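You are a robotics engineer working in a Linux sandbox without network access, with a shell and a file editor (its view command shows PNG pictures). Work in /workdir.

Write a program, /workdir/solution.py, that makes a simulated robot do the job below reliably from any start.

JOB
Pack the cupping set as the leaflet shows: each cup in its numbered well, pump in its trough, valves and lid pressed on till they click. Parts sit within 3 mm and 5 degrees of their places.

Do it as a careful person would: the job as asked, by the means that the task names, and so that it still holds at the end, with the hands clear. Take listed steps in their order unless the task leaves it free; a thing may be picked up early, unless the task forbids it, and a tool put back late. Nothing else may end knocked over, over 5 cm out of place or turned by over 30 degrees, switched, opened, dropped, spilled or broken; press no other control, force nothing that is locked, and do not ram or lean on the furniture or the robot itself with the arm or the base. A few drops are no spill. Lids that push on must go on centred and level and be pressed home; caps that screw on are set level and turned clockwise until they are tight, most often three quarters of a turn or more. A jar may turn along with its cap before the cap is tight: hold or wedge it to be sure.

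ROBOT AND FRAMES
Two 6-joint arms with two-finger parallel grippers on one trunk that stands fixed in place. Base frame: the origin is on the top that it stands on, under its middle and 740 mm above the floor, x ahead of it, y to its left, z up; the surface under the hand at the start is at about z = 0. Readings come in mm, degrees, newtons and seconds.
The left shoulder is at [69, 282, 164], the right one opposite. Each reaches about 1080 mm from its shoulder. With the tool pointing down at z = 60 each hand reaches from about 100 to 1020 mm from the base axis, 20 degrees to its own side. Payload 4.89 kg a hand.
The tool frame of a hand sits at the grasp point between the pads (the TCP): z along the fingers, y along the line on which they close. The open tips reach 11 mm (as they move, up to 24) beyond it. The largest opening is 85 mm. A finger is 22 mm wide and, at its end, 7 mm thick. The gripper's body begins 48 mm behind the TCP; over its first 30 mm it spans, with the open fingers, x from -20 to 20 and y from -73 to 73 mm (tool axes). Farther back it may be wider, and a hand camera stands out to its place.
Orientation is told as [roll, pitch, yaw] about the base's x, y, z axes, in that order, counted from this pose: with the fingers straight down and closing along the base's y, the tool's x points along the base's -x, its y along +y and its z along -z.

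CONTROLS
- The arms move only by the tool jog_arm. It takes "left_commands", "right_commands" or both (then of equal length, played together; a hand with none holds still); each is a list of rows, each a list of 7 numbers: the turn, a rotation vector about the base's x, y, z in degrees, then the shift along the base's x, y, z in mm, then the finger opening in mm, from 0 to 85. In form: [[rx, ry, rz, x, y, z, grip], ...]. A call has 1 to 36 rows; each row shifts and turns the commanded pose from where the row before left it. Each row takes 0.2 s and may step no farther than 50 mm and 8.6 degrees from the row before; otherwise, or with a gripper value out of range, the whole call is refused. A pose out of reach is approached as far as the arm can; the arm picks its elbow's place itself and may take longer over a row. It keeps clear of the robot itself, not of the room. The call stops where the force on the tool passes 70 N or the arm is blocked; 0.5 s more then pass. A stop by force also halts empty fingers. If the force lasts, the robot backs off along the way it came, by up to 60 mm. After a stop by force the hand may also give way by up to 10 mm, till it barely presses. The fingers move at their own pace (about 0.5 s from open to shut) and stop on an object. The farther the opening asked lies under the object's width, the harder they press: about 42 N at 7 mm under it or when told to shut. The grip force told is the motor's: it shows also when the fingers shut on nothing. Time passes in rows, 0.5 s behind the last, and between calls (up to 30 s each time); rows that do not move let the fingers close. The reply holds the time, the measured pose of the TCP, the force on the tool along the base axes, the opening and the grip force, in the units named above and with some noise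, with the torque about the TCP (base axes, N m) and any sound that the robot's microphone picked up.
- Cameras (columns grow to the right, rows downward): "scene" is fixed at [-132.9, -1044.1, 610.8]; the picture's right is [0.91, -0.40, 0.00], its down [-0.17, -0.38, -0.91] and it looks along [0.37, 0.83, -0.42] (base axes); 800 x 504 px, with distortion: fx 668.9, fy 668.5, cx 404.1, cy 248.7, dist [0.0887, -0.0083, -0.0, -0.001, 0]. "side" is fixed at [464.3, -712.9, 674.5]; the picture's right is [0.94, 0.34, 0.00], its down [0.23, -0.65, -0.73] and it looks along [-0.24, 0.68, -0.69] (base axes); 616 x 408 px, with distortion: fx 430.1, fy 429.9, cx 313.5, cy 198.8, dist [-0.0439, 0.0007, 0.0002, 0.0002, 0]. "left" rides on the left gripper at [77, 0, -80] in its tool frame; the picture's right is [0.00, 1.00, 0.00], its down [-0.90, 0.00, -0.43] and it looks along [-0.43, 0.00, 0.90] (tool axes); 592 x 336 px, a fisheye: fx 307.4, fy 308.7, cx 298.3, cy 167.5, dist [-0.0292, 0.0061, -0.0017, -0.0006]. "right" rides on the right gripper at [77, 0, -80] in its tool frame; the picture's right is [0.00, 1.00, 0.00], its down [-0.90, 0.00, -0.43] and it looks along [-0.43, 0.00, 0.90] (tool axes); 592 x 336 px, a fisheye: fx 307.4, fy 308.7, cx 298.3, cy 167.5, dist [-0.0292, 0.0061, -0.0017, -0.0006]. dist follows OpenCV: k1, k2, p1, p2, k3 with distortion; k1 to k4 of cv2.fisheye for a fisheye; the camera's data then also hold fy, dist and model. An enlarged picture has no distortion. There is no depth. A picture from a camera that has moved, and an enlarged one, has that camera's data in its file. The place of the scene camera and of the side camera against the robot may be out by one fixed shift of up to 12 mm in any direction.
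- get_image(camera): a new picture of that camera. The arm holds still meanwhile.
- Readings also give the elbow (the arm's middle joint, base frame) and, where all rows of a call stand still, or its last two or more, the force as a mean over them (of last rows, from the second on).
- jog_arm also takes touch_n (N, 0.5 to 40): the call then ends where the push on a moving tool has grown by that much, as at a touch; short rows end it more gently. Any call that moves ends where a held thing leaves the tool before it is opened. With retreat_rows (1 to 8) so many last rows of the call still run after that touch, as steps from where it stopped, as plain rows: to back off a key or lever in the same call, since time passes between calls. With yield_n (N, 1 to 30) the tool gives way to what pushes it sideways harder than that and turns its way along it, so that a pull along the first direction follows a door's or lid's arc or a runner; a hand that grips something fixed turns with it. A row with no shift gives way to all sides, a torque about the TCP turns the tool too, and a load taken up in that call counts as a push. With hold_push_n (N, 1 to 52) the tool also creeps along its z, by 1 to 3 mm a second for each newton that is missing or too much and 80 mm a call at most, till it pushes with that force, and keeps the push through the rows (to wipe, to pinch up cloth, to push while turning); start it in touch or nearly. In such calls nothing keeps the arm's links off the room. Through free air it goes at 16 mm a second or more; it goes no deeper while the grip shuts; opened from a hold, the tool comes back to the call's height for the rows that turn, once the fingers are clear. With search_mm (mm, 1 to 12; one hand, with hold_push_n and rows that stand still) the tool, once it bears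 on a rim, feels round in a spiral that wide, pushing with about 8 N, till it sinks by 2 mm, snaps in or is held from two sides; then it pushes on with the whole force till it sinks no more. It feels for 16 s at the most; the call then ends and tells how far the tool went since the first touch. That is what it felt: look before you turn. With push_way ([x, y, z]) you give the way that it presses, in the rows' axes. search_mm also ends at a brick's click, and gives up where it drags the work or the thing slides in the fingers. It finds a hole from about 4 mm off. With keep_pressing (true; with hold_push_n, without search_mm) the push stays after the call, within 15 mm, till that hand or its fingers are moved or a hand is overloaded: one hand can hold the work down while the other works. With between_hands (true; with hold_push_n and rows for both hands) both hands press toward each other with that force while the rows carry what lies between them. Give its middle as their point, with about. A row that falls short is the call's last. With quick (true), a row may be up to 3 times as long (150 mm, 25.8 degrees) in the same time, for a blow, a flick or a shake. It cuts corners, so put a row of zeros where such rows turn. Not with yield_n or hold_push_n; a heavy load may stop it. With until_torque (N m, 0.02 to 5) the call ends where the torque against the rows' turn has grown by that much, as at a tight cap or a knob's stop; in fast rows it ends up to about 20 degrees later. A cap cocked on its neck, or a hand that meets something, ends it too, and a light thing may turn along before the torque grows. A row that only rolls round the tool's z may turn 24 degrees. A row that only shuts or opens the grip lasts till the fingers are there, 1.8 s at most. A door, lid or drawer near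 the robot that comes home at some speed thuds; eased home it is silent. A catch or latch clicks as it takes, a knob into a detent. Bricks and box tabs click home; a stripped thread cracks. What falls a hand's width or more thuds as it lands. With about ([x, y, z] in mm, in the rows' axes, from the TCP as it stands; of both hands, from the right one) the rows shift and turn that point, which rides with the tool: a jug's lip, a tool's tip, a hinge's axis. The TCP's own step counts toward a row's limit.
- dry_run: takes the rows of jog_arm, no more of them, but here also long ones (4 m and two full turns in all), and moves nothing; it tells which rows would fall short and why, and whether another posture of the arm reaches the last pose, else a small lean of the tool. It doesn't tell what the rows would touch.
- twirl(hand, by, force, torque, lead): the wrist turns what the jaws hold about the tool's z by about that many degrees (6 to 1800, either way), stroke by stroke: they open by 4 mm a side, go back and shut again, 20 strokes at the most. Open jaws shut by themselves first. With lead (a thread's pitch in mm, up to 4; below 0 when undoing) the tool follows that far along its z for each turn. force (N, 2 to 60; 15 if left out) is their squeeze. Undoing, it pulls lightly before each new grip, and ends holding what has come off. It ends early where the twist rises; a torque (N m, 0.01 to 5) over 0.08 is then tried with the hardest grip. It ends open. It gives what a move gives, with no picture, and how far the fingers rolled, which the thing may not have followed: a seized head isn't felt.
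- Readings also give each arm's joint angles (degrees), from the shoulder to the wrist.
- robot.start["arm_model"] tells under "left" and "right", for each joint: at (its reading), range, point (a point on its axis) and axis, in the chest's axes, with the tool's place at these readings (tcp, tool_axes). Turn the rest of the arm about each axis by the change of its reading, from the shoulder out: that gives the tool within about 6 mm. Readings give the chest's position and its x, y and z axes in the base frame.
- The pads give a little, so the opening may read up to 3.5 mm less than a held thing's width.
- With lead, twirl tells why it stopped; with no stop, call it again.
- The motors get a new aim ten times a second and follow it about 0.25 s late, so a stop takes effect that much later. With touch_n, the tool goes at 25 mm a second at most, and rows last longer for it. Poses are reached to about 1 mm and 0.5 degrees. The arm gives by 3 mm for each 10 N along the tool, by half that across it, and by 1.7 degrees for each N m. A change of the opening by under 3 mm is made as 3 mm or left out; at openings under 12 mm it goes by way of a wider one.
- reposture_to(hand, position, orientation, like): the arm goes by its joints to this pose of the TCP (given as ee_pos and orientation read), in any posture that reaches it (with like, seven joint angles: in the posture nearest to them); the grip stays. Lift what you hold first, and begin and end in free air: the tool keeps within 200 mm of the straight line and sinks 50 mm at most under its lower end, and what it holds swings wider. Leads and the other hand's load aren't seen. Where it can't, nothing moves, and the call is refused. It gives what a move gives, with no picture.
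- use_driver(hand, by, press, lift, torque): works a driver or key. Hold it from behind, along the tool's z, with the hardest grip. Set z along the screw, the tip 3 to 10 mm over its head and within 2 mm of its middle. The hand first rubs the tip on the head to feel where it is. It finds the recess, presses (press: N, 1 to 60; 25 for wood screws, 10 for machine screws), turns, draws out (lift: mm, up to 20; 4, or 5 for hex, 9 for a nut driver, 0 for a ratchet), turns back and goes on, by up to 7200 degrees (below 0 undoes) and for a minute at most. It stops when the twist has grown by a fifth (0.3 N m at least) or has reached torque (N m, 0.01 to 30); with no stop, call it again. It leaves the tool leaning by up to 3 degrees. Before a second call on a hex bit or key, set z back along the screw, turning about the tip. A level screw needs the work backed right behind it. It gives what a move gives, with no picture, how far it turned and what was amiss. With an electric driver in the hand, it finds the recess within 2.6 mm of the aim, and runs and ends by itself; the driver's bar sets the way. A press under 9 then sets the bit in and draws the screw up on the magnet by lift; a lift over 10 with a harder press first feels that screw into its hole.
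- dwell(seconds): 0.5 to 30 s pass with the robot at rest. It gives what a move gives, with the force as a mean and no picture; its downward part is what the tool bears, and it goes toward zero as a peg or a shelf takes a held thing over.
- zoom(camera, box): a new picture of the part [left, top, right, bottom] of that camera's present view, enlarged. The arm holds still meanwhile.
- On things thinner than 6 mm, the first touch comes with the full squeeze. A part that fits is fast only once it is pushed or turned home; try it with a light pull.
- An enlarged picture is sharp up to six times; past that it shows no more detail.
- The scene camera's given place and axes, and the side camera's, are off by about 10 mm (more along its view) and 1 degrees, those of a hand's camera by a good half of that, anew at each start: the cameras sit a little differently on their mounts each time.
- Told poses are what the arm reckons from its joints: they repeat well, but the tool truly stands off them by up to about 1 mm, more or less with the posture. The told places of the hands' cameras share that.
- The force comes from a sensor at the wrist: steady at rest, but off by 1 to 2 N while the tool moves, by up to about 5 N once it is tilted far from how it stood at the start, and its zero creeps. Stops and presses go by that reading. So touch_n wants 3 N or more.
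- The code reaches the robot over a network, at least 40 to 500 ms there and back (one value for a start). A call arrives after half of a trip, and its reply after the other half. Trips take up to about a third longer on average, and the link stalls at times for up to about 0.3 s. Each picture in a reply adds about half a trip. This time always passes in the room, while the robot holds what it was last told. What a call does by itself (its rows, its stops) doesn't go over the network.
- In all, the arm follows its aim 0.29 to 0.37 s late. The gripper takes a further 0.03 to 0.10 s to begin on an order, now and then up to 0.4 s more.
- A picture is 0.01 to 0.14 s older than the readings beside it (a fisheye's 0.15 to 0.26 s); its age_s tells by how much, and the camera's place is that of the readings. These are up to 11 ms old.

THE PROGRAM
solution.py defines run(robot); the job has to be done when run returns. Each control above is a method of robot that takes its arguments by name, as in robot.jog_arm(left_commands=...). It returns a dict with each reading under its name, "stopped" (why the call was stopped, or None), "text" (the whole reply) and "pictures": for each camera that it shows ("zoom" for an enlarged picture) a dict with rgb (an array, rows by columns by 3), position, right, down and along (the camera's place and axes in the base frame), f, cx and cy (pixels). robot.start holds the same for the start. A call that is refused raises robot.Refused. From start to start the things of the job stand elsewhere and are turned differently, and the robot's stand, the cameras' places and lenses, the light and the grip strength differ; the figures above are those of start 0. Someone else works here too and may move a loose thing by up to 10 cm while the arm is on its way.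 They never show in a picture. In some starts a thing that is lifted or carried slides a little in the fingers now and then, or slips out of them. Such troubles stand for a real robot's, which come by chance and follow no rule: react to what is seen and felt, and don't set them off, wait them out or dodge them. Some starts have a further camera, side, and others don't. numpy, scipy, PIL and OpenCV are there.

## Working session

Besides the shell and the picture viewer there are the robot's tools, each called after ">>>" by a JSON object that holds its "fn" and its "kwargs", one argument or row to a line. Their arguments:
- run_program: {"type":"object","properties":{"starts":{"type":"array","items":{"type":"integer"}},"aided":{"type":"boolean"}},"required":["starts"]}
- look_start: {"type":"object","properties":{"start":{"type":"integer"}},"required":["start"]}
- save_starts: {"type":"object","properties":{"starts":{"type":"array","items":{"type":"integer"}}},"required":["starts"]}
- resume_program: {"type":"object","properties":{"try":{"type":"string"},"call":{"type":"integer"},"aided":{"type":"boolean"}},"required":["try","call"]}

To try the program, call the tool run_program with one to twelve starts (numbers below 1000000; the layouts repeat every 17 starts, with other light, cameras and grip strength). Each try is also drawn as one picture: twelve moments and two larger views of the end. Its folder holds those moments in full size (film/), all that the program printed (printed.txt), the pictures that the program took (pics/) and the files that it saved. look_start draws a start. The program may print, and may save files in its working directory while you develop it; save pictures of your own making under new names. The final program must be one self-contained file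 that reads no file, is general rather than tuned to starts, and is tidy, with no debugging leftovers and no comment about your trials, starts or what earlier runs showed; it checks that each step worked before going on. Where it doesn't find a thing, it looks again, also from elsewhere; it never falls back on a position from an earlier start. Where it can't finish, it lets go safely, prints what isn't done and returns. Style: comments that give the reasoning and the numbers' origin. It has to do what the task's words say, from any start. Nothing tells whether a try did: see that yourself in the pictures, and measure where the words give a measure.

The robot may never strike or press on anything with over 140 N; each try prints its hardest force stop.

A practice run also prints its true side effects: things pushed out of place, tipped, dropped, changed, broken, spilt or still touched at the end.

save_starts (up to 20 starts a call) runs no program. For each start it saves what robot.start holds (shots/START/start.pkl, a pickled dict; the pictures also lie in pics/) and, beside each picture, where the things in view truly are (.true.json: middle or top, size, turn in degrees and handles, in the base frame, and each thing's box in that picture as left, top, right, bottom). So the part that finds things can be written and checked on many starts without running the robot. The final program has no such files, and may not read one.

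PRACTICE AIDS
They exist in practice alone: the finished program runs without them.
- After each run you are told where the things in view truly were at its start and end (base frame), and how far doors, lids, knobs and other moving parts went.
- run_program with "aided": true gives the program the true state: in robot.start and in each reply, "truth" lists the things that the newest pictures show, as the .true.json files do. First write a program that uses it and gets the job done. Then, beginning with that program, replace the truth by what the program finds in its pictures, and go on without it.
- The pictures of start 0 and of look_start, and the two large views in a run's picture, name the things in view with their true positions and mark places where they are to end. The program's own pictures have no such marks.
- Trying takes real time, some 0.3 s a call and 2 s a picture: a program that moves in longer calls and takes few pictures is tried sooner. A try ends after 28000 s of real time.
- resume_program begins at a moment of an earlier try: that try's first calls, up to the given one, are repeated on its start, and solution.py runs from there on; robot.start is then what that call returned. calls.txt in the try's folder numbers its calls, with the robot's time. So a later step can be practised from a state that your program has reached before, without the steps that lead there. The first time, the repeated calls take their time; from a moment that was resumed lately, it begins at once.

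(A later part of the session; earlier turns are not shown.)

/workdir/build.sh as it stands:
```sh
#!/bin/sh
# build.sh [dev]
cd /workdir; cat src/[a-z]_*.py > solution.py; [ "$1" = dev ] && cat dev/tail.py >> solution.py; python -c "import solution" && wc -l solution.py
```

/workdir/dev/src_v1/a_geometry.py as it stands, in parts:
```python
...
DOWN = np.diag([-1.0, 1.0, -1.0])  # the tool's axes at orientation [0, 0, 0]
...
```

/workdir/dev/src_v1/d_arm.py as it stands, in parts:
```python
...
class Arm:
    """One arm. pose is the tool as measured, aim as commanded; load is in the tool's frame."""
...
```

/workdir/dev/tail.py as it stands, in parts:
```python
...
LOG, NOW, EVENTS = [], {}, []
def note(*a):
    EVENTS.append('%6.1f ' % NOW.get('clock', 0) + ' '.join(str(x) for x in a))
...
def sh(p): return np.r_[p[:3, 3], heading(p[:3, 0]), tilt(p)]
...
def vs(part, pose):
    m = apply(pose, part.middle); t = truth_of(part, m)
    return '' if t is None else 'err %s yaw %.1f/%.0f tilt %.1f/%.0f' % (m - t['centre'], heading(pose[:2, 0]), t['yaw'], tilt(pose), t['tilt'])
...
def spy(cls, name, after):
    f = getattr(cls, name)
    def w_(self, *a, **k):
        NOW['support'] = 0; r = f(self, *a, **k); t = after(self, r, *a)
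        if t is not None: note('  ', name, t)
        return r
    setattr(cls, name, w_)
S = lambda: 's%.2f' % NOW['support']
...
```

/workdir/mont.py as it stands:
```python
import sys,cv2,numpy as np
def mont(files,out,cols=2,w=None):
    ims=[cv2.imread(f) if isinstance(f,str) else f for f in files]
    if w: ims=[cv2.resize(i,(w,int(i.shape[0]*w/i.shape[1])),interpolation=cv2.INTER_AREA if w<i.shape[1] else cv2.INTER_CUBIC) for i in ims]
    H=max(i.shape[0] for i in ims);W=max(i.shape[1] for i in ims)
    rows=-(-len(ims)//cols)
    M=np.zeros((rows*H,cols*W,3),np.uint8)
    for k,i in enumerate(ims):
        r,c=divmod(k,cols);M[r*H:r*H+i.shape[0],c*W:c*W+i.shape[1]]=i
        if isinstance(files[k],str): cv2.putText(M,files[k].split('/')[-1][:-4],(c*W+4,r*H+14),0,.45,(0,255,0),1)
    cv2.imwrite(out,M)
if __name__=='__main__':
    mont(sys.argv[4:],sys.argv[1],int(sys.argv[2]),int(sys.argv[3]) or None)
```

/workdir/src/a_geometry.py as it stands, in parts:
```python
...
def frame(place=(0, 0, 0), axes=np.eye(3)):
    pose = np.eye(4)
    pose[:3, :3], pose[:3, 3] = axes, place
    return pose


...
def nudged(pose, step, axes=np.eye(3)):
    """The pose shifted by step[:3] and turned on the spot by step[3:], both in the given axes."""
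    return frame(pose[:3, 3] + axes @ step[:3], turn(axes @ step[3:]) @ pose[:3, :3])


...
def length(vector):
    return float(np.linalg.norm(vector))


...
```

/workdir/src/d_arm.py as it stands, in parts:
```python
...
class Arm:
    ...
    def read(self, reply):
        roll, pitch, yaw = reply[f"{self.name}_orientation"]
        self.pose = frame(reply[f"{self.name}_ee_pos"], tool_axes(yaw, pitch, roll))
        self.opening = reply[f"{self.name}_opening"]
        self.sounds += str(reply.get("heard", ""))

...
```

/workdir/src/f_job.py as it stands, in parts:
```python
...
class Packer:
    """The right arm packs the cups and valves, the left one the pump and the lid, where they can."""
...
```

```bash
cd /workdir; cat src/f_job.py
```

```text
# ---------------------------------------------------------------- the job

class Unfinished(Exception):
    """The job cannot go on."""


# The leaflet's order, with each part's seat in the case's frame.
SEATS = ([Thing(cup, level((x, y, WELL_FLOOR))) for cup, (x, y, _) in zip(CUPS, WELLS)]
         + [Thing(VALVE, level((x, y, WELL_FLOOR + VALVE_SEAT))) for x, y, _ in WELLS]
         + [Thing(PUMP, level(PUMP_SEAT)), Thing(LID, level((0, 0, INSERT_TOP)))])
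CLEAR = 104.0  # a carried part's height: over the valves in the case, whose tops are at 84
TRIES = 8


def title(seat):
    if seat.part is VALVE:
        return f"valve {1 + [well[:2] for well in WELLS].index(tuple(seat.pose[:2, 3]))}"
    return seat.part.name


def resting_height(part):
    """Where a loose part's underside is expected, and give or take how much. The lid lies on rails."""
    return (10, 6) if part is LID else (TRAY_FLOOR, 1.0 if part is VALVE else 2.0)


def underside(thing):
    return apply(thing.pose, thing.part.points)[:, 2].min()


class Packer:
    """The right arm packs the cups and valves, the left one the pump and the lid, where they can."""

    def __init__(self, robot):
        self.left, self.right = Arm(robot, "left"), Arm(robot, "right")
        self.arm = None     # the one at work
        self.case = None    # its pose, as last seen
        self.packed = []    # the seats that are filled
        self.loose = []     # the things seen lying about
        self.homes = {}     # for each part, the place where it was taken up: that is free and flat
        self.begun = None   # the seat that was last worked at
        self.upset = False  # whether something may have fallen

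    def pack_all(self):
        self.park(self.right)
        for arm in (self.left, self.right):
            self.hand_over(arm)
            self.persist(self.calibrate_camera)
        for seat in SEATS:
            self.hand_over(self.right if seat.part in ROUND else self.left)
            self.persist(self.pack, seat)

    def persist(self, step, *arguments):
        """Repeats a step until it works. Each try begins with an empty hand, high over the table."""
        swap = False
        for attempt in range(TRIES):
            try:
                if attempt:
                    self.empty_hand()
                if swap:
                    self.hand_over(self.left if self.arm is self.right else self.right)
                return step(*arguments)
            except Mishap as mishap:
                print(f"Setback: {mishap}.")
                self.upset, swap = True, isinstance(mishap, NoRoom) and bool(arguments)
        raise Unfinished("a step failed again and again")

    def empty_hand(self):
        self.arm.rise_to(220)
        if self.arm.load:
            self.put_back()

    def park(self, arm):
        """Stretched up and turned inward, an arm has its shoulder and its hand out of the other's way."""
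        arm.rise_to(240)
        arm.travel(frame((430, 215 * arm.side, 950), tool_axes(0, -90)), grip=85)

    def hand_over(self, arm):
        if arm is not self.arm:
            if self.arm:
                self.park(self.arm)
            self.arm = arm
            arm.travel(frame((400, 250 * arm.side, 330), DOWN))

    def leave(self):
        """Ends with the hands empty and clear. A load with nowhere to go is lowered until it rests."""
        arm = self.arm
        with contextlib.suppress(Mishap):
            self.empty_hand()
        with contextlib.suppress(Mishap):
            if arm.load:
                arm.feel_to(shifted(arm.aim, -UP * arm.aim[2, 3]))
                self.let_go()
            self.park(arm)

    # ---- looking

    def contents(self):
        return [Thing(part, self.case @ pose) for part, pose in self.packed]

    def fixtures(self):
        return [Thing(CASE, self.case)] + self.contents()

    def overlook(self, spot, height, yaw):
        """A picture of a spot on the table from an upright hand, turned as near to yaw as it can."""
        arm = self.arm
        ahead = 0.36 * (height + 80) - 77  # the free part of the picture is centred 20 degrees ahead
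        arm.rise_to(160)
        for change in (0, 45, -45, 90, -90, 135, -135, 180):
            pose = level((*spot, height), yaw + change) @ frame((-ahead, 0, 0), DOWN)
            if length(arm.outward(pose)) > arm.NEAREST + 15 and pose[0, 3] < 520 and arm.reaches(pose):
                arm.grip = arm.grip if arm.load else 85.0
                arm.move(pose)
                return arm.look().past(arm.carried())
        raise NoRoom("a spot cannot be looked at")

    def sweep(self, spots, height, yaws):
        """Pictures of those spots that the arm can look at, from one side after the other."""
        for yaw, spot in itertools.product(yaws, spots):
            with contextlib.suppress(NoRoom):
                yield self.overlook(spot, height, yaw * self.arm.side)

    def find_case(self):
        last = [] if self.case is None else [self.case[:2, 3]]
        for view in self.sweep(last + [(310, y) for y in (80, -80, 240, -260, 420)], 330, (-90, 90, 0)):
            for _, (_, pose) in find_all(view, [CASE], 0, 0.5 if self.arm.mount.any() else 10, most=3):
                self.case = level((*pose[:2, 3], 0), heading(pose[:2, 0]))
                return
        raise Unfinished("the case is nowhere to be seen")

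    def calibrate_camera(self):
        """The cameras sit up to 10 mm off their told places, and the wells leave only 1 mm of play."""
        arm = self.arm
        if self.case is None:
            self.find_case()
        views, poses = [], []
        square = heading(self.case[:2, 0])
        nearest = square + 90 * round((arm.twist(arm.aim)[0] - square) / 90)
        for quarter, height in ((0, 270), (0, 170), (1, 170), (2, 270), (2, 170), (3, 200)):
            view = self.overlook(self.case[:2, 3], height, nearest + 90 * quarter)
            support, pose = home_in(view, CASE, self.case, slack=25, rise=10)
            if support < 0.6:
                self.find_case()
                raise Mishap("the case is not where it was")
            views.append(view)
            poses.append(pose)
        mount, case, support = calibrate(views, poses)
        if support < 0.6:
            self.find_case()
            raise Mishap("the views of the case do not agree")
        arm.mount, self.case = mount, case

    def see_case(self, view):
        """Brings the case's pose up to date; if it has been moved far, finds it anew."""
        view = view.past(self.contents() + self.arm.carried())
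        spread = [3, 3, 0.2, 0.03, 0.03, 1.5]
        support, pose = fit([view], CASE, self.case, spread)
        if support < 0.75:
            guess = slide(view, CASE, self.case, 15)[1]
            rough = fit([view], CASE, guess, spread, reach=6)[1]
            support, pose = best([(support, pose), fit([view], CASE, guess, spread, rough)])
        if support < 0.5:
            self.arm.rise_to(220)
            self.find_case()
            raise Mishap("the case is not where it was")
        self.case = level((*pose[:2, 3], 0), heading(pose[:2, 0]))

    def see_loose(self, view, part):
        """Notes the loose things of a part's tray that a view shows, and forgets those that are gone."""
        view = view.past(self.contents())
        for kinds in (CUPS, [VALVE]) if part in ROUND else ([PUMP], [LID]):
            floor, rise = resting_height(kinds[0])
            found = find_all(view.past([Thing(CASE, self.case)]), kinds, floor, rise, fallen=self.upset)
            seen = [thing for _, thing in found if not self.in_case(thing)]
            if self.upset:
                found = find_all(view, kinds, INSERT_TOP, 3 * rise, fallen=True)
                seen += [thing for _, thing in found if self.in_case(thing)]
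            self.loose = seen + [old for old in self.loose if old.part not in kinds or not (
                view.share_shown(old) > 0.9 or any(overlap(old, new) for new in seen))]

    def in_case(self, thing):
        return (np.abs(apply(inverse(self.case), middle_of(thing))[:2]) < LIP_INSIDE).all()

    def see_load(self, view):
        """Measures how the part sits in the fingers: it may have slid down between them, or swung."""
        part, held = self.arm.load
        expected, across = view.tool @ held, view.tool[:3, 1]
        ahead = unit(np.cross(across, UP))
        axes = np.column_stack([ahead, across, np.cross(ahead, across)])
        # Too little of a valve shows to tell more than its height, but it is too light to swing.
        spread = [0.05, 0.2, 2, 0.2, 0.2, 0.2] if part is VALVE else [2, 0.2, 3, 0.2, 3, 0.2]
        support, pose = fit([view], part, expected, spread, axes=axes)
        if support < (0.4 if part is VALVE else 0.6):
            guesses = [nudged(expected, np.array([0, 0, -sag, 0, swing, 0]), axes) for sag in (0, 3, 6, 9, 12)
                       for swing in ([0] if part is VALVE else (0, -5, 5, -10, 10))]
            guesses.sort(key=lambda guess: -slide(view, part, guess, 0)[0])
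            other = best(fit([view], part, guess, spread, axes=axes) for guess in guesses[:4])
            if other[0] > support + 0.1:
                support, pose = other
        if support > 0.4:
            self.arm.load = Thing(part, inverse(view.tool) @ pose)
        elif part is not VALVE:
            raise Mishap(f"the {part.name} has shifted too far in the fingers")

    def see_nipple(self, view, seat):
        """A cup has play in its well, so a valve is aimed at the cup itself. Returns its offset."""
        cup, pose = next(thing for thing in self.packed if (thing.pose[:2, 3] == seat.pose[:2, 3]).all())
        view = view.past([Thing(CASE, self.case)] + self.arm.carried())
        support, seen = fit([view], cup, self.case @ pose, [1.5, 1.5, 0.1, 0.05, 0.05, 1])
        if support < 0.35:
            raise Mishap(f"{cup.name} cannot be made out in its well")
        return (seen - self.case @ pose)[:3, 3] * [1, 1, 0]

    def sits(self, seat, view):
        """Whether the view shows the part within 3 mm and 5 degrees of its seat."""
        expected = self.case @ seat.pose
        if seat.part is not LID:
            self.see_case(view.past([Thing(seat.part, expected)]))
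        view = view.past(self.fixtures() if seat.part in CUPS else [])
        expected = self.case @ seat.pose
        support, pose = fit([view], seat.part, expected, [2, 2, 0.7, 1, 1, 2])
        slant = tilt(pose) if seat.part in ROUND else length(turn_vector(pose @ inverse(expected)))
        return support > 0.4 and length((pose - expected)[:3, 3]) < 3 and slant < 5

    # ---- picking

    def search(self, part):
        """Looks over the part's tray, then all around for where it may have fallen, at last from near."""
        side = -1 if part in ROUND else 1
        tray = [(320, y * side) for y in (300, 110, 500)]
        around = tray + [(320, y * side) for y in (-80, -270)]
        near = [(x, y * side) for y in range(600, -400, -150) for x in (220, 420)]
        for spots, height, yaws in ((tray, 330, [-90]), (around, 330, [90, 180, 0]), (near, 200, [-90, 90])):
            for view in self.sweep(spots, height, yaws):
                self.see_loose(view, part)
                if any(thing.part is part for thing in self.loose):
                    return
            self.upset = True
        raise Unfinished(f"no {part.name} is to be seen")

    def seat_places(self, seat):
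        """The poses in which a part may be set into its seat, each with an extra cost."""
        return [(0, self.case @ seat.pose @ spin) for spin in symmetries(seat.part)]

    def spare_places(self, part):
        """Back where it came from; if a fallen part cannot be stood up, then laid so that it can."""
        home = self.homes[part]
        places = [(0, home @ spin) for spin in symmetries(part)]
        if part in ROUND:
            places.append((100, shifted(lying(part, heading(home[:2, 3] - self.arm.foot)), home[:3, 3])))
        return places

    def rank_places(self, part, grip, places, obstacles):
        """The places at which the hand has room with this grip, as (cost, pose), the best first."""
        handling = HANDLING[part]
        tools = [shifted(pose, UP * (handling.drop + 1)) @ grip for _, pose in places]
        costs = [(extra + awkwardness(self.arm, tool, handling.free, obstacles), pose)
                 for (extra, pose), tool in zip(places, tools)]
        return sorted((entry for entry in costs if entry[0] < np.inf), key=first)

    def choose_grip(self, thing, places):
        """The grip, in the thing's frame, with the most room both where it lies and where it is to go."""
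        arm, (part, pose) = self.arm, thing
        obstacles = self.fixtures() + [other for other in self.loose if other is not thing]
        options = []
        for cost, grip in grips(thing):
            turned = [spin @ grip for spin in spins(thing)]
            costs = [awkwardness(arm, pose @ g, HANDLING[part].wide, obstacles) for g in turned]
            if min(costs) < np.inf:
                for there, _ in self.rank_places(part, grip, places, obstacles)[:1]:
                    options += [(cost + here + there, g) for here, g in zip(costs, turned) if here < np.inf]
        for _, grip in sorted(options, key=first)[:80]:
            if arm.reaches(drawn_back(pose @ grip, 110), pose @ grip, shifted(pose @ grip, UP * 110)):
                return grip
        self.forget(thing)
        raise NoRoom(f"the {arm.name} hand has no room to grip the {part.name}")

    def forget(self, thing):
        self.loose = [other for other in self.loose if other is not thing]

    def pick(self, seat):
        """Takes up a part for the seat. One that has fallen over is first stood up."""
        arm, part = self.arm, seat.part
        wide = HANDLING[part].wide
        for _ in range(TRIES):
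            if not any(thing.part is part for thing in self.loose):
                self.search(part)
            thing = min((thing for thing in self.loose if thing.part is part),
                        key=lambda thing: (is_lying(thing), length(middle_of(thing) - self.case[:3, 3])))
            self.homes.setdefault(part, level((*middle_of(thing)[:2], underside(thing))))
            grip = self.choose_grip(thing, self.spare_places(part) if is_lying(thing) else self.seat_places(seat))
            arm.rise_to(140)
            arm.travel(drawn_back(thing.pose @ grip, 110), wide)
            # It, or a neighbour, may have been moved while the hand was on its way.
            view = arm.look(middle_of(thing))
            self.forget(thing)
            self.see_loose(view, part)
            for seen in [new for new in self.loose if new.part is part]:
                turns = [seen.pose @ spin @ grip for spin in spins(seen)]
                tool = min(turns, key=lambda tool: length(turn_vector(tool @ inverse(arm.aim))))
                others = self.fixtures() + [other for other in self.loose if other is not seen]
                if (length(middle_of(seen) - middle_of(thing)) < 8 and clearance(tool, wide, others) > 0
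                        and length(turn_vector(tool @ inverse(arm.aim))) < 10):
                    self.forget(seen)
                    self.grasp(seen, tool, view)
                    if not is_lying(seen):
                        return
                    self.put_back()
                    break
        raise Mishap(f"the {part.name} is never where it was last seen")

    def reach_round(self, thing, tool, far_view):
        """Brings the open fingers down round the thing. Returns its pose and the tool's, as then known."""
        arm, (part, seen) = self.arm, thing
        grip = inverse(seen) @ tool
        # A last look from just over its top: it must still be there, and two views tell its height.
        over = apply(seen, part.points)[:, 2].max() + 14 - apply(tool, UP * fingertip(part.width))[2]
        if arm.feel_to(drawn_back(tool, over)):
            raise Mishap(f"the fingers met something above the {part.name}")
        arm.jog(arm.still(2))
        views = [far_view, arm.look(middle_of(thing), 2.5 * part.radius)]
        spread = resting_spread(part, 3, resting_height(part)[1])
        spread[5] = 2 if len(spins(thing)) < 3 else 0.01  # an upright round part shows no yaw
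        if fit(views[1:], part, seen, spread)[0] < BORNE_OUT:
            raise Mishap(f"the {part.name} is no longer under the fingers")
        pose = fit(views, part, seen, spread)[1]
        arm.move(drawn_back(pose @ grip, over))
        if arm.feel_to(pose @ grip) and arm.pose[2, 3] > (pose @ grip)[2, 3] + 3:
            raise Mishap(f"the fingers met something on their way down to the {part.name}")
        if part is VALVE and arm.feel_to(shifted(arm.aim, -UP * 12), step=3):
            # It is too small for the pictures to tell whether it stands on the tray or on the table.
            floor = apply(arm.pose, np.vstack(finger_points(arm.opening)))[:, 2].min()
            change = floor - underside(Thing(part, pose))
            if abs(change) > 2.5:
                spread[2] = 0.3
                pose = fit(views, part, shifted(pose, UP * change), spread, pose)[1]
            arm.move(shifted(arm.aim, UP * 4), pose @ grip, step=4)
        return pose, pose @ grip

    def grasp(self, thing, tool, far_view):
        arm, part = self.arm, thing.part
        pose, tool = self.reach_round(thing, tool, far_view)
        arm.jog(arm.still(1))
        off = inverse(arm.pose) @ tool
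        arm.set_grip(HANDLING[part].shut)
        if abs(arm.opening - part.width) > 3.5:
            arm.set_grip(HANDLING[part].wide)
            raise Mishap(f"the fingers did not close on the {part.name}")
        # The pads centre and square the part; along them it stays as it stood.
        along = frame(off[:3, 3] * [1, 0, 1], turn(turn_vector(off) * [0, 1, 0]))
        arm.load = Thing(part, along @ inverse(tool) @ pose)
        if not is_lying(thing) and not self.in_case(thing):
            self.homes[part] = pose
        arm.rise_to(arm.aim[2, 3] + CLEAR + 15 - underside(thing))
        if part is LID and arm.aim[0, 3] > 380:  # it needs 153 mm to turn, which the leaflet does not leave
            arm.travel(shifted(arm.aim, [380 - arm.aim[0, 3], 0, 0]))

    # ---- placing

    def holding(self, pose, height=0.0):
        """The tool pose that puts the load at a pose, or that high above it."""
        return shifted(pose, UP * height) @ inverse(self.arm.load.pose)

    def carry(self, places):
        """Takes the load to above the place at which the hand has the most room, and returns that."""
        arm, (part, held) = self.arm, self.arm.load
        for _, pose in self.rank_places(part, inverse(held), places, self.fixtures() + self.loose):
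            above = self.holding(pose, CLEAR + 15 - underside(Thing(part, pose)))
            if arm.reaches(above, self.holding(pose)):
                arm.move(above)
                return pose
        raise NoRoom(f"the {arm.name} hand has no room to set the {part.name} down")

    def let_go(self):
        """Opens the fingers, and draws them straight up until they are clear of the part."""
        arm = self.arm
        opening, arm.load = HANDLING[arm.load.part].free, None
        arm.set_grip(opening)
        arm.rise_to(arm.aim[2, 3] + 45)

    def put_back(self):
        arm, part = self.arm, self.arm.load.part
        pose = self.carry(self.spare_places(part))
        if arm.feel_to(self.holding(pose, 20)) or arm.feel_to(self.holding(pose, -8), step=3):
            arm.move(shifted(arm.aim, UP * 2))
        self.let_go()
        self.loose.append(Thing(part, pose))
        arm.rise_to(160)

    def aim_at(self, seat, place):
        """From just over the seat, measures the load in the fingers and the seat. Returns the seat's pose."""
        arm, part = self.arm, seat.part
        hover = self.holding(self.case @ place, HANDLING[part].hover)
        if part is VALVE:  # it would hide the nipple, if it were not held back from the camera's side
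            hover = shifted(hover, -18 * unit(hover[:3, 0] * [1, 1, 0]))
        if arm.feel_to(hover):
            raise Mishap(f"the {part.name} met something on its way down")
        arm.jog(arm.still(1))
        view = arm.look(apply(self.case @ place, UP * 15), 50) if part is VALVE else arm.look()
        self.see_load(view)
        if part is VALVE:
            return shifted(self.case @ place, self.see_nipple(view, seat))
        self.see_case(view)
        return self.case @ place

    def insert(self, seat):
        """Lowers the load into its seat. Returns the pose at which it went in."""
        arm, part = self.arm, seat.part
        handling = HANDLING[part]
        place = inverse(self.case) @ self.carry(self.seat_places(seat))
        view = arm.look()
        self.see_load(view)
        self.see_case(view)
        arm.move(self.holding(self.case @ place, CLEAR - place[2, 3]))
        # After a miss it is measured again; if it misses once more, the places around are tried.
        for x, y in ((0, 0), (0, 0), (1.5, 0), (-1.5, 0), (0, 1.5), (0, -1.5), (3, 0), (-3, 0)):
            target = self.aim_at(seat, place)
            ahead = unit(arm.aim[:3, 0] * [1, 1, 0])
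            aimed = shifted(target, x * ahead + y * np.cross(UP, ahead))
            # It goes down until it rests, unless the fingers would come down on the case before that.
            stop = next((height for height in range(handling.drop) if clearance(
                self.holding(aimed, height), handling.free, self.fixtures()) > 1.5), handling.drop)
            arm.settle(self.holding(aimed, handling.depth + 6), arm.load.pose[:3, 3], 0.3 if part is LID else 0.7)
            arm.sounds = ""
            arm.feel_to(shifted(arm.aim, UP * ((stop or -6) - handling.depth - 6)), step=3)
            if (arm.pose @ arm.load.pose - target)[2, 3] < handling.play:
                return target
            arm.rise_to(arm.aim[2, 3] + 8)
        raise Mishap(f"the {part.name} does not go in")

    def press_home(self, part, pose):
        """Presses on the middle of the top with shut fingertips. Catches take up to 45 N."""
        arm = self.arm
        top = apply(pose, UP * part.points[:, 2].max()) + UP * fingertip(0)
        tool = frame(top, tool_axes(arm.twist(arm.aim)[0]))
        if length(arm.outward(tool)) < arm.NEAREST:
            tool = frame(top + (UP + arm.aim[:3, 2]) * -fingertip(0), arm.aim[:3, :3])
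        arm.travel(shifted(tool, UP * 18), grip=0)
        arm.jog(arm.still(2))
        if not arm.feel_to(shifted(tool, -UP * 6), step=3):
            raise Mishap(f"the {part.name} is not under the fingers")
        arm.press((22, 32, 42, 51))
        if not arm.clicked():
            raise Mishap(f"the {part.name} does not click")

    def inspect(self, seat):
        spot = (self.case @ seat.pose)[:2, 3]
        return self.sits(seat, self.overlook(spot, 260 if seat.part is LID else 170, self.arm.twist(self.arm.aim)[0]))

    def pack(self, seat):
        arm, part = self.arm, seat.part
        if self.begun is seat and self.inspect(seat):  # an earlier try has left it in its place
            pose = self.case @ seat.pose
        else:
            self.pick(seat)
            self.begun, arm.sounds = seat, ""
            pose = self.insert(seat)
            self.let_go()
        if part in (VALVE, LID) and not arm.clicked():
            self.press_home(part, pose)
        if not self.inspect(seat):
            raise Mishap(f"the {title(seat)} does not sit in its place")
        self.packed.append(seat)


def run(robot):
    packer = Packer(robot)
    try:
        packer.pack_all()
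        print("The cupping set is packed.")
    except (Unfinished, Mishap, robot.Refused) as reason:
        missing = [title(seat) for seat in SEATS[len(packer.packed):]]
        print(f"Not finished: {reason}. Still to pack: {', '.join(missing)}.")
    packer.leave()
```

```bash
cd /workdir; cat dev/tail.py dev/h.py; cat dev/t12.py; cat dev/slides.py; ls runs | tail -40
```

```text
# ======== development logging (not part of the final program)
import pickle, traceback, time as _time
np.set_printoptions(suppress=True, precision=1, linewidth=200)
LOG, NOW, EVENTS = [], {}, []
def note(*a):
    EVENTS.append('%6.1f ' % NOW.get('clock', 0) + ' '.join(str(x) for x in a))
_print = print
def print(*a):
    note('>>>', *a); _print('%.0f' % NOW.get('clock', 0), *a)
def sh(p): return np.r_[p[:3, 3], heading(p[:3, 0]), tilt(p)]
class Spy:
    def __init__(s, robot): s.r = robot; s.start = robot.start; s.Refused = robot.Refused; s.n = 0
    def __getattr__(s, name):
        def call(**k):
            reply = getattr(s.r, name)(**k); s.n += 1
            NOW['clock'] = reply.get('clock', NOW.get('clock', 0)); NOW['reply'] = reply
            if name == 'dry_run':
                if 'every row' not in reply['text']: note('dry', reply['text'][:200].replace('\n', ' '))
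            elif reply.get('heard') or (reply['stopped'] and 'as was asked' not in reply['stopped']): note('#%d' % s.n, name, reply['stopped'], reply.get('heard'))
            NOW['call'] = s.n
            return reply
        return call
def truth_of(part, near):
    key = {'cup 1': 'largest suction cup', 'cup 2': 'large suction cup', 'cup 3': 'middle suction cup', 'cup 4': 'small suction cup', 'cup 5': 'smallest suction cup',
           'valve': 'yellow valve', 'pump': 'hand suction pump', 'lid': 'cupping case lid', 'case': 'cupping case'}[part.name]
    T = [t for t in NOW.get('truth') or [] if t['name'] == key]
    return min(T, key=lambda t: length(np.array(t['centre']) - near)) if T else None
def vs(part, pose):
    m = apply(pose, part.middle); t = truth_of(part, m)
    return '' if t is None else 'err %s yaw %.1f/%.0f tilt %.1f/%.0f' % (m - t['centre'], heading(pose[:2, 0]), t['yaw'], tilt(pose), t['tilt'])
def inhand(load, tool):
    t = truth_of(load.part, apply(tool @ load.pose, load.part.middle))
    return '' if t is None else 'moved %s' % (apply(inverse(tool), t['centre']) - NOW['held'])
_look = Arm.look
def look(self, *a, **k):
    v = _look(self, *a, **k); r = NOW['reply']; NOW['truth'] = r.get('truth')
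    pic = dict(r['pictures']['zoom']); pic['rgb'] = None
    tag = [f.name for f in traceback.extract_stack()[:-1] if not f.name.startswith(('w_', 'call'))][-2:]
    P = NOW['packer']; 
    LOG.append(dict(tag='/'.join(tag), hand=self.name, mp=self.pose[:3, 3], open=self.opening, pic=pic, truth=r.get('truth'), mount=self.mount, call=NOW['call'], clock=NOW['clock'],
                    load=self.load and (self.load.part.name, self.load.pose), case=P.case, packed=len(P.packed), loose=[(t.part.name, t.pose) for t in P.loose]))
    note('pic', len(LOG) - 1, '#%d' % NOW['call'], LOG[-1]['tag'], sh(self.pose @ frame(axes=DOWN)))
    return v
Arm.look = look
_fit = fit
def fit(*a, **k):
    r = _fit(*a, **k); NOW['support'] = max(r[0], NOW.get('support', 0)); return r
def spy(cls, name, after):
    f = getattr(cls, name)
    def w_(self, *a, **k):
        NOW['support'] = 0; r = f(self, *a, **k); t = after(self, r, *a)
        if t is not None: note('  ', name, t)
        return r
    setattr(cls, name, w_)
S = lambda: 's%.2f' % NOW['support']
spy(Packer, 'see_case', lambda s, r, *a: f'{S()} {sh(s.case)} {vs(CASE, s.case)}')
spy(Packer, 'see_load', lambda s, r, v: f'{S()} {s.arm.load.pose[:3, 3]} pitch {np.degrees(np.arctan2(s.arm.load.pose[0, 2], -s.arm.load.pose[2, 2])):.1f} {vs(s.arm.load.part, v.tool @ s.arm.load.pose)} {inhand(s.arm.load, v.tool)}')
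spy(Packer, 'see_nipple', lambda s, r, *a: f'{S()} {r}')
spy(Packer, 'sits', lambda s, r, *a: f'{S()} {r}')
spy(Packer, 'see_loose', lambda s, r, *a: ' '.join('%s(%.0f,%.0f)' % (t.part.name[0] + t.part.name[4:5].strip('e'), *middle_of(t)[:2]) for t in s.loose))
spy(Packer, 'calibrate_camera', lambda s, r: f'{s.arm.mount.round(2).tolist()} {sh(s.case)} {vs(CASE, s.case)}')
spy(Packer, 'grasp', lambda s, r, t, *a: NOW.update(held=apply(s.arm.load.pose, t.part.middle)) or f'{t.part.name} open {s.arm.opening} {vs(t.part, s.picked_from)} held {s.arm.load.pose[:3, 3]}')
spy(Arm, 'settle', lambda s, r, g, p, l: f'{apply(s.pose, p) - apply(g, p)} {turn_vector(s.pose @ inverse(g))}')
spy(Arm, 'feel_to', lambda s, r, *a: r and f'touch z {(s.pose @ s.load.pose)[2, 3] if s.load else s.pose[2, 3] - fingertip(s.opening):.1f}' or None)
_init = Packer.__init__
def init(self, robot): _init(self, robot); NOW['packer'] = self
Packer.__init__ = init
_run = run
def run(robot):
    try: _run(Spy(robot))
    except Exception: print(traceback.format_exc())
    finally:
        pickle.dump(LOG, open('log.pkl', 'wb')); open('events.txt', 'w').write('\n'.join(EVENTS) + '\n')
"""offline helpers"""
import sys,pickle,glob,time
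sys.path.insert(0,'/workdir')
from mont import mont
for f in sorted(glob.glob('/workdir/src/[a-c]_*.py')): exec(compile(open(f).read(),f,'exec'))
np.set_printoptions(suppress=True,precision=2,linewidth=170)
M0={'right':np.array([0.03,-2.5,-7.83,-0.11,1.03,-0.51]),'left':np.array([2.71,8.43,-8.61,-0.05,0.33,-0.02])}
M0={k:np.r_[v[:3],CAMERA[:3,:3]@v[3:]] for k,v in M0.items()}
def old(r): return pickle.load(open(glob.glob('/workdir/runs/%s_*/log.pkl'%r)[0],'rb'))
def V(e,m=None): return View(e['pic'],e['mp'],e['open'],M0[e['hand']] if m is None else m)
COL={'white':(0,0,255),'hollow':(0,128,255),'plain':(255,0,255),'red':(0,255,0),'yellow':(255,0,0),'teal':(0,255,255),'glass':(0,200,0),'clear':(0,220,220)}
def draw(view,items,z=1,hand=False,label='',crop=None):
    im=cv2.resize(view.rgb[:,:,::-1].copy(),None,fx=z,fy=z,interpolation=cv2.INTER_CUBIC)
    P=lambda u:tuple(int(round(x)) for x in ((u+.5)*z-.5)*16)
    for part,pose in items:
        for pts,n,t in part.edges(view,pose):
            for u in view.project(apply(pose,pts)): cv2.circle(im,P(u),14,COL[t],-1,cv2.LINE_AA,4)
    if hand:
        for _,s in view.blockers[:6]:
            u=view.project(apply(view.tool,s.points)); h=cv2.convexHull(np.clip(u*z,-3e3,3e3).astype('i')); cv2.polylines(im,[h],True,(0,0,255),1)
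    if crop:
        part,pose=items[0]; m=apply(pose,part.middle); u=view.project(m)*z; r=crop*view.scale(m)*z
        im=cv2.getRectSubPix(im,(int(2*r),int(2*r)),tuple(map(float,u))); im=cv2.resize(im,(592,592),interpolation=cv2.INTER_CUBIC)
    cv2.putText(im,label,(4,20),0,.6,(0,255,0),2)
    return im
def show(p): return np.r_[p[:3,3],heading(p[:3,0]),tilt(p)]
FLAT=[5,5,.01,.01,.01,3]
for f in sorted(glob.glob('/workdir/src/[d-f]_*.py')): exec(compile(open(f).read(),f,'exec'))
PARTS={p.name:p for p in CUPS+[VALVE,PUMP,LID,CASE]}
TRUE={'cup 1': 'largest suction cup', 'cup 2': 'large suction cup', 'cup 3': 'middle suction cup', 'cup 4': 'small suction cup', 'cup 5': 'smallest suction cup','valve': 'yellow valve', 'pump': 'hand suction pump', 'lid': 'cupping case lid', 'case': 'cupping case'}
class E(dict):
    __getattr__=dict.get
    def view(s,mount=None):
        p=dict(s['pic']); p['rgb']=cv2.imread(s.file)[:,:,::-1].copy()
        return View(p,s.mp,s.open,s.mount if mount is None else mount)
    def contents(s): return [Thing(p,s.case@q) for p,q in SEATS[:s.packed]]
    def true(s,part,near=None):
        T=[t for t in s.truth or [] if t['name']==TRUE[part.name]]
        return min(T,key=lambda t:0 if near is None else length(np.array(t['centre'])-near)) if T else None
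def new(r):
    d=glob.glob('/workdir/runs/%s'%r+('' if '_' in r else '_*'))[0]; L=[E(e) for e in pickle.load(open(d+'/log.pkl','rb'))]
    F=sorted(glob.glob(d+'/pics/*_zoom.png'),key=lambda f:int(f.split('/')[-1].split('_')[0]))
    for e,f in zip(L,F[len(F)-len(L):]): e['file']=f
    return L
exec(open('/workdir/dev/h.py').read())
import json
def layout(n):
    T={}
    for f in glob.glob(f'/workdir/shots/{n}/pics/*.true.json'):
        for t in json.load(open(f))['things']: T.setdefault(t['name'],{})[tuple(t['centre'])]=t
    return {k:list(v.values()) for k,v in T.items()}
class FA(Arm):
    def __init__(s,name):
        s.name=name; s.side=1 if name=='left' else -1; s.foot=np.array([60.,420.*s.side]); s.aim=frame((380,300*s.side,300),DOWN)
def things(n):
    L=layout(n); c=L['cupping case'][0]; p=L['hand suction pump'][0]; l=L['cupping case lid'][0]
    return level((*c['centre'][:2],0),c['yaw']),level(p['centre'],p['yaw']),level((*l['centre'][:2],l['foot_top_z'][0]),l['yaw'])
if __name__=='__main__':
  arm=FA('left')
  for n in (0,1,2):
    case,pump,lid=things(n)
    cont=[Thing(p,case@q) for p,q in SEATS[:10]]
    print('layout',n)
    for cost,g in grips(PUMP):
        if abs(g[1,2])>1e-3: continue
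        t=case@SEATS[10].pose@g; t0=pump@g
        print(g[:3,3].round(0),g[:3,2].round(2),g[0,0].round(1),'seat: case %.1f cont %.1f rad %.0f | pick: lid %.1f rad %.0f'%(clearance(t,36,[Thing(CASE,case)]),clearance(t,36,cont),length(arm.outward(t)),clearance(t0,40,[Thing(LID,lid)]),length(arm.outward(t0))))
import sys,glob,re,numpy as np
for d in sorted(glob.glob('/workdir/runs/%s_*'%sys.argv[1])):
    out=[]; part=''
    for l in open(d+'/events.txt'):
        m=re.search(r'grasp (cup \d|\w+) open',l)
        if m: part=m.group(1)
        m=re.search(r'see_load s([\d.]+).*err \[(.*?)\].*tilt ([\d.]+)/(\d+) moved \[(.*?)\]',l)
        if m:
            mv=np.array(m.group(5).split(),float); er=np.array(m.group(2).split(),float)
            if np.abs(mv).max()>1.9 or np.abs(er[:2]).max()>1.6 or abs(er[2])>2.5: out.append(f'   {l[:6]} {part} s{m.group(1)} moved {mv} err {er} tilt {m.group(3)}/{m.group(4)}')
        if 'left the f' in l or ('#' in l and 'jog_arm' in l and 'snap' not in l): out.append('   '+l.strip()[:170])
    print(d.split('_')[-1]); print('\n'.join(out))
002_start10
003_start0
004_start0
005_start0
006_start0
007_start0
008_start0
009_start0
010_start0
011_start0
012_start0
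013_start0
015_start0
016_start0
017_start1
017_start2
018_start1
019_start1
020_start1
021_start0
021_start1
021_start3
021_start7
022_start18
022_start19
022_start20
022_start21
022_start22
022_start23
022_start25
022_start26
022_start27
022_start28
022_start29
022_start7
```

```bash
cd /workdir; python - <<'E'
s=open('dev/tail.py').read()
s=s.replace(""" {vs(t.part, s.picked_from)} held""",""" held""")
s=s.replace("spy(Arm, 'settle'","spy(Packer, 'reach_round', lambda s, r, t, *a: f'{S()} {vs(t.part, r[0])} tool {sh(r[1] @ frame(axes=DOWN))}')\nspy(Packer, 'park', lambda s, r, a: f'{a.name} {a.pose[:3, 3]} {NOW[\"reply\"].get(a.name + \"_joint angles\")}')\nspy(Arm, 'settle'")
s=s.replace("_init = Packer.__init__","""_jog = Arm.jog
def jog(self, rows, **o):
    want = self.aim
    for row in rows: want = nudged(want, np.roll(row[:6], 3))
    try: return _jog(self, rows, **o)
    finally:
        off = length((want - self.pose)[:3, 3])
        if off > 5 and not o: note('   astray %.1f' % off, sh(want @ frame(axes=DOWN)))
Arm.jog = jog
_init = Packer.__init__""")
open('dev/tail.py','w').write(s)
E
./build.sh dev
```

```text
1490 solution.py
```

>>> {"fn": "run_program", "kwargs": {
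  "starts": [18,20],
  "aided": true
}}

```text
start 18: the program ran to its end; ended at 1047 s after 875 calls; force stops 0; side effects: none; picture: runs/023_start18/film.png
truly, at the start (base frame, mm): cupping case middle [258.0, 98.0, 17.0], turned -30.0 degrees; largest suction cup middle [380.0, -323.0, 36.0], turned -103.0 degrees; large suction cup middle [416.0, -168.0, 36.0], turned -103.0 degrees; middle suction cup middle [305.0, -270.0, 36.0], turned -103.0 degrees; small suction cup middle [403.0, -247.0, 36.0], turned -103.0 degrees; smallest suction cup middle [333.0, -174.0, 36.0], turned -103.0 degrees; hand suction pump middle [184.0, 371.0, 14.0], turned -87.0 degrees; yellow valve middle [244.0, -115.0, 15.0], turned 77.0 degrees; yellow valve middle [233.0, -160.0, 15.0], turned 77.0 degrees; yellow valve middle [223.0, -204.0, 15.0], turned 77.0 degrees; yellow valve middle [212.0, -249.0, 15.0], turned 77.0 degrees; yellow valve middle [202.0, -294.0, 15.0], turned 77.0 degrees; cupping case lid middle [421.0, 398.0, 62.0], turned -91.0 degrees; black pump tray middle [366.0, 399.0, 7.0], turned -91.0 degrees; cupping set leaflet middle [634.0, 98.0, 133.0], turned -90.0 degrees; black cupping tray middle [306.0, -224.0, 6.0], turned -103.0 degrees
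truly, at the end (base frame, mm): cupping case middle [259.0, 97.0, 17.0], turned -30.0 degrees; largest suction cup middle [201.0, 173.0, 38.0], turned -96.0 degrees; large suction cup middle [261.0, 139.0, 38.0], turned -148.0 degrees; middle suction cup middle [315.0, 105.0, 38.0], turned -84.0 degrees; small suction cup middle [362.0, 79.0, 38.0], turned -59.0 degrees; smallest suction cup middle [327.0, 17.0, 38.0], turned -59.0 degrees; hand suction pump middle [184.0, 371.0, 14.0], turned -87.0 degrees; yellow valve middle [201.0, 173.0, 73.0], turned 76.0 degrees; yellow valve middle [261.0, 139.0, 73.0], turned 76.0 degrees; yellow valve middle [315.0, 105.0, 73.0], turned 76.0 degrees; yellow valve middle [362.0, 79.0, 73.0], turned -14.0 degrees; yellow valve middle [327.0, 17.0, 73.0], turned 75.0 degrees; cupping case lid middle [421.0, 398.0, 62.0], turned -91.0 degrees
345 Setback: the cup 5 is no longer under the fingers.
721 Setback: the left hand has no room to grip the pump.
752 Setback: the right hand has no room to grip the pump.
804 Setback: the left hand has no room to grip the pump.
835 Setback: the right hand has no room to grip the pump.
888 Setback: the left hand has no room to grip the pump.
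917 Setback: the right hand has no room to grip the pump.
970 Setback: the left hand has no room to grip the pump.
1001 Setback: the right hand has no room to grip the pump.
1001 Not finished: a step failed again and again. Still to pack: pump, lid.

start 20: the program ran to its end; ended at 668 s after 461 calls; force stops 0; side effects: none; picture: runs/023_start20/film.png
truly, at the start (base frame, mm): cupping case middle [333.0, 230.0, 17.0], turned -176.0 degrees; largest suction cup middle [379.0, -177.0, 36.0], turned -93.0 degrees; large suction cup middle [388.0, -17.0, 36.0], turned -93.0 degrees; middle suction cup middle [296.0, -137.0, 36.0], turned -93.0 degrees; small suction cup middle [388.0, -97.0, 36.0], turned -93.0 degrees; smallest suction cup middle [307.0, -37.0, 36.0], turned -93.0 degrees; hand suction pump middle [268.0, 573.0, 18.0], turned -105.0 degrees; yellow valve middle [209.0, 5.0, 15.0], turned 87.0 degrees; yellow valve middle [206.0, -40.0, 15.0], turned 87.0 degrees; yellow valve middle [204.0, -86.0, 15.0], turned 87.0 degrees; yellow valve middle [201.0, -132.0, 15.0], turned 87.0 degrees; yellow valve middle [198.0, -178.0, 15.0], turned 87.0 degrees; cupping case lid middle [441.0, 529.0, 59.0], turned -88.0 degrees; black pump tray middle [355.0, 545.0, 7.0], turned -90.0 degrees; cupping set leaflet middle [635.0, 240.0, 133.0], turned -90.0 degrees; black cupping tray middle [288.0, -91.0, 6.0], turned -93.0 degrees
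truly, at the end (base frame, mm): cupping case middle [333.0, 230.0, 17.0], turned -176.0 degrees; largest suction cup middle [424.0, 202.0, 38.0], turned -92.0 degrees; large suction cup middle [356.0, 196.0, 38.0], turned -100.0 degrees; middle suction cup middle [292.0, 192.0, 38.0], turned -69.0 degrees; small suction cup middle [237.0, 187.0, 38.0], turned -44.0 degrees; smallest suction cup middle [232.0, 259.0, 38.0], turned -92.0 degrees; hand suction pump middle [363.0, 272.0, 31.0], turned -176.0 degrees; yellow valve middle [424.0, 202.0, 73.0], turned 91.0 degrees; yellow valve middle [356.0, 196.0, 73.0], turned 91.0 degrees; yellow valve middle [292.0, 192.0, 73.0], turned 90.0 degrees; yellow valve middle [237.0, 187.0, 73.0], turned 91.0 degrees; yellow valve middle [232.0, 259.0, 73.0], turned 91.0 degrees; cupping case lid middle [333.0, 230.0, 74.0], turned -176.0 degrees
660 The cupping set is packed.
```

```bash
cd /workdir; grep -n "park\|astray" runs/023_start20/events.txt | head -20; awk '$1>690 && $1<760' runs/023_start18/events.txt | cut -c1-230 | awk '{k=$2 $3 $4 $5 $6 $7; if (k!=p) print; p=k}' | head -40; awk '$1>690 && $1<722' runs/023_start18/events.txt | grep -c dry
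```

```text
1:   4.4    park right [ 429.6 -215.   949.9] [24.4, -11.4, 0.0, 58.1, 136.7, 114.4, -0.3]
12:  48.8    park left [429.7 215.  949.6] [24.6, -11.4, 0.0, 58.3, 137.1, 114.7, 0.0]
196: 530.0    park right [ 429.7 -215.2  950.4] [24.5, -11.2, 0.0, 57.6, 136.2, 114.7, 0.0]
236: 668.0    park left [429.6 215.1 949.8] [24.2, -11.5, 0.0, 57.9, 136.3, 114.1, 0.2]
 696.3    feel_to touch z 84.8
 698.8 #410 jog_arm None snap
 704.0 pic 73 #415 inspect/overlook [317.2   6.8 170.1  44.5   0.4]
 704.0    see_case s0.99 [258.9  96.9   0.  -30.4   0. ] err [-0.1 -0.1  0. ] yaw -30.4/-30 tilt 0.0/0
 704.0    sits s1.00 True
 711.5    park right [ 430.  -215.3  949.8] [24.5, -11.3, 0.0, 57.8, 136.3, 114.6, 0.3]
 721.0 pic 74 #423 sweep/overlook [ 369.1  350.   329.6 -134.7    0.4]
 721.0    see_loose l(420,397) p(183,370) v(339,-558) v(207,-467) c4(365,52)
 721.0 dry left hand would fall short: row 6, 7 (row 6: the arm would meet the robot's body; short by 43.0 mm and 0.0 degrees; no clear posture reaches the last pose from here; it does with the tool turned by [-
 721.0 >>> Setback: the left hand has no room to grip the pump.
 743.8    park left [429.2 215.4 950. ] [24.3, -11.4, 0.0, 57.9, 136.2, 114.3, -0.1]
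 752.2 pic 75 #450 sweep/overlook [320.2 229.5 330.   90.    0.4]
 752.2    see_loose l(419,396) p(184,369) v(339,-558) v(207,-467) c4(365,52)
 752.2 dry right hand would fall short: row 3, 4, 5 (row 3: the arm would meet the other arm; short by 29.0 mm and 0.0 degrees; no clear posture reaches the last pose from here)
 752.2 >>> Setback: the right hand has no room to grip the pump.
20
```

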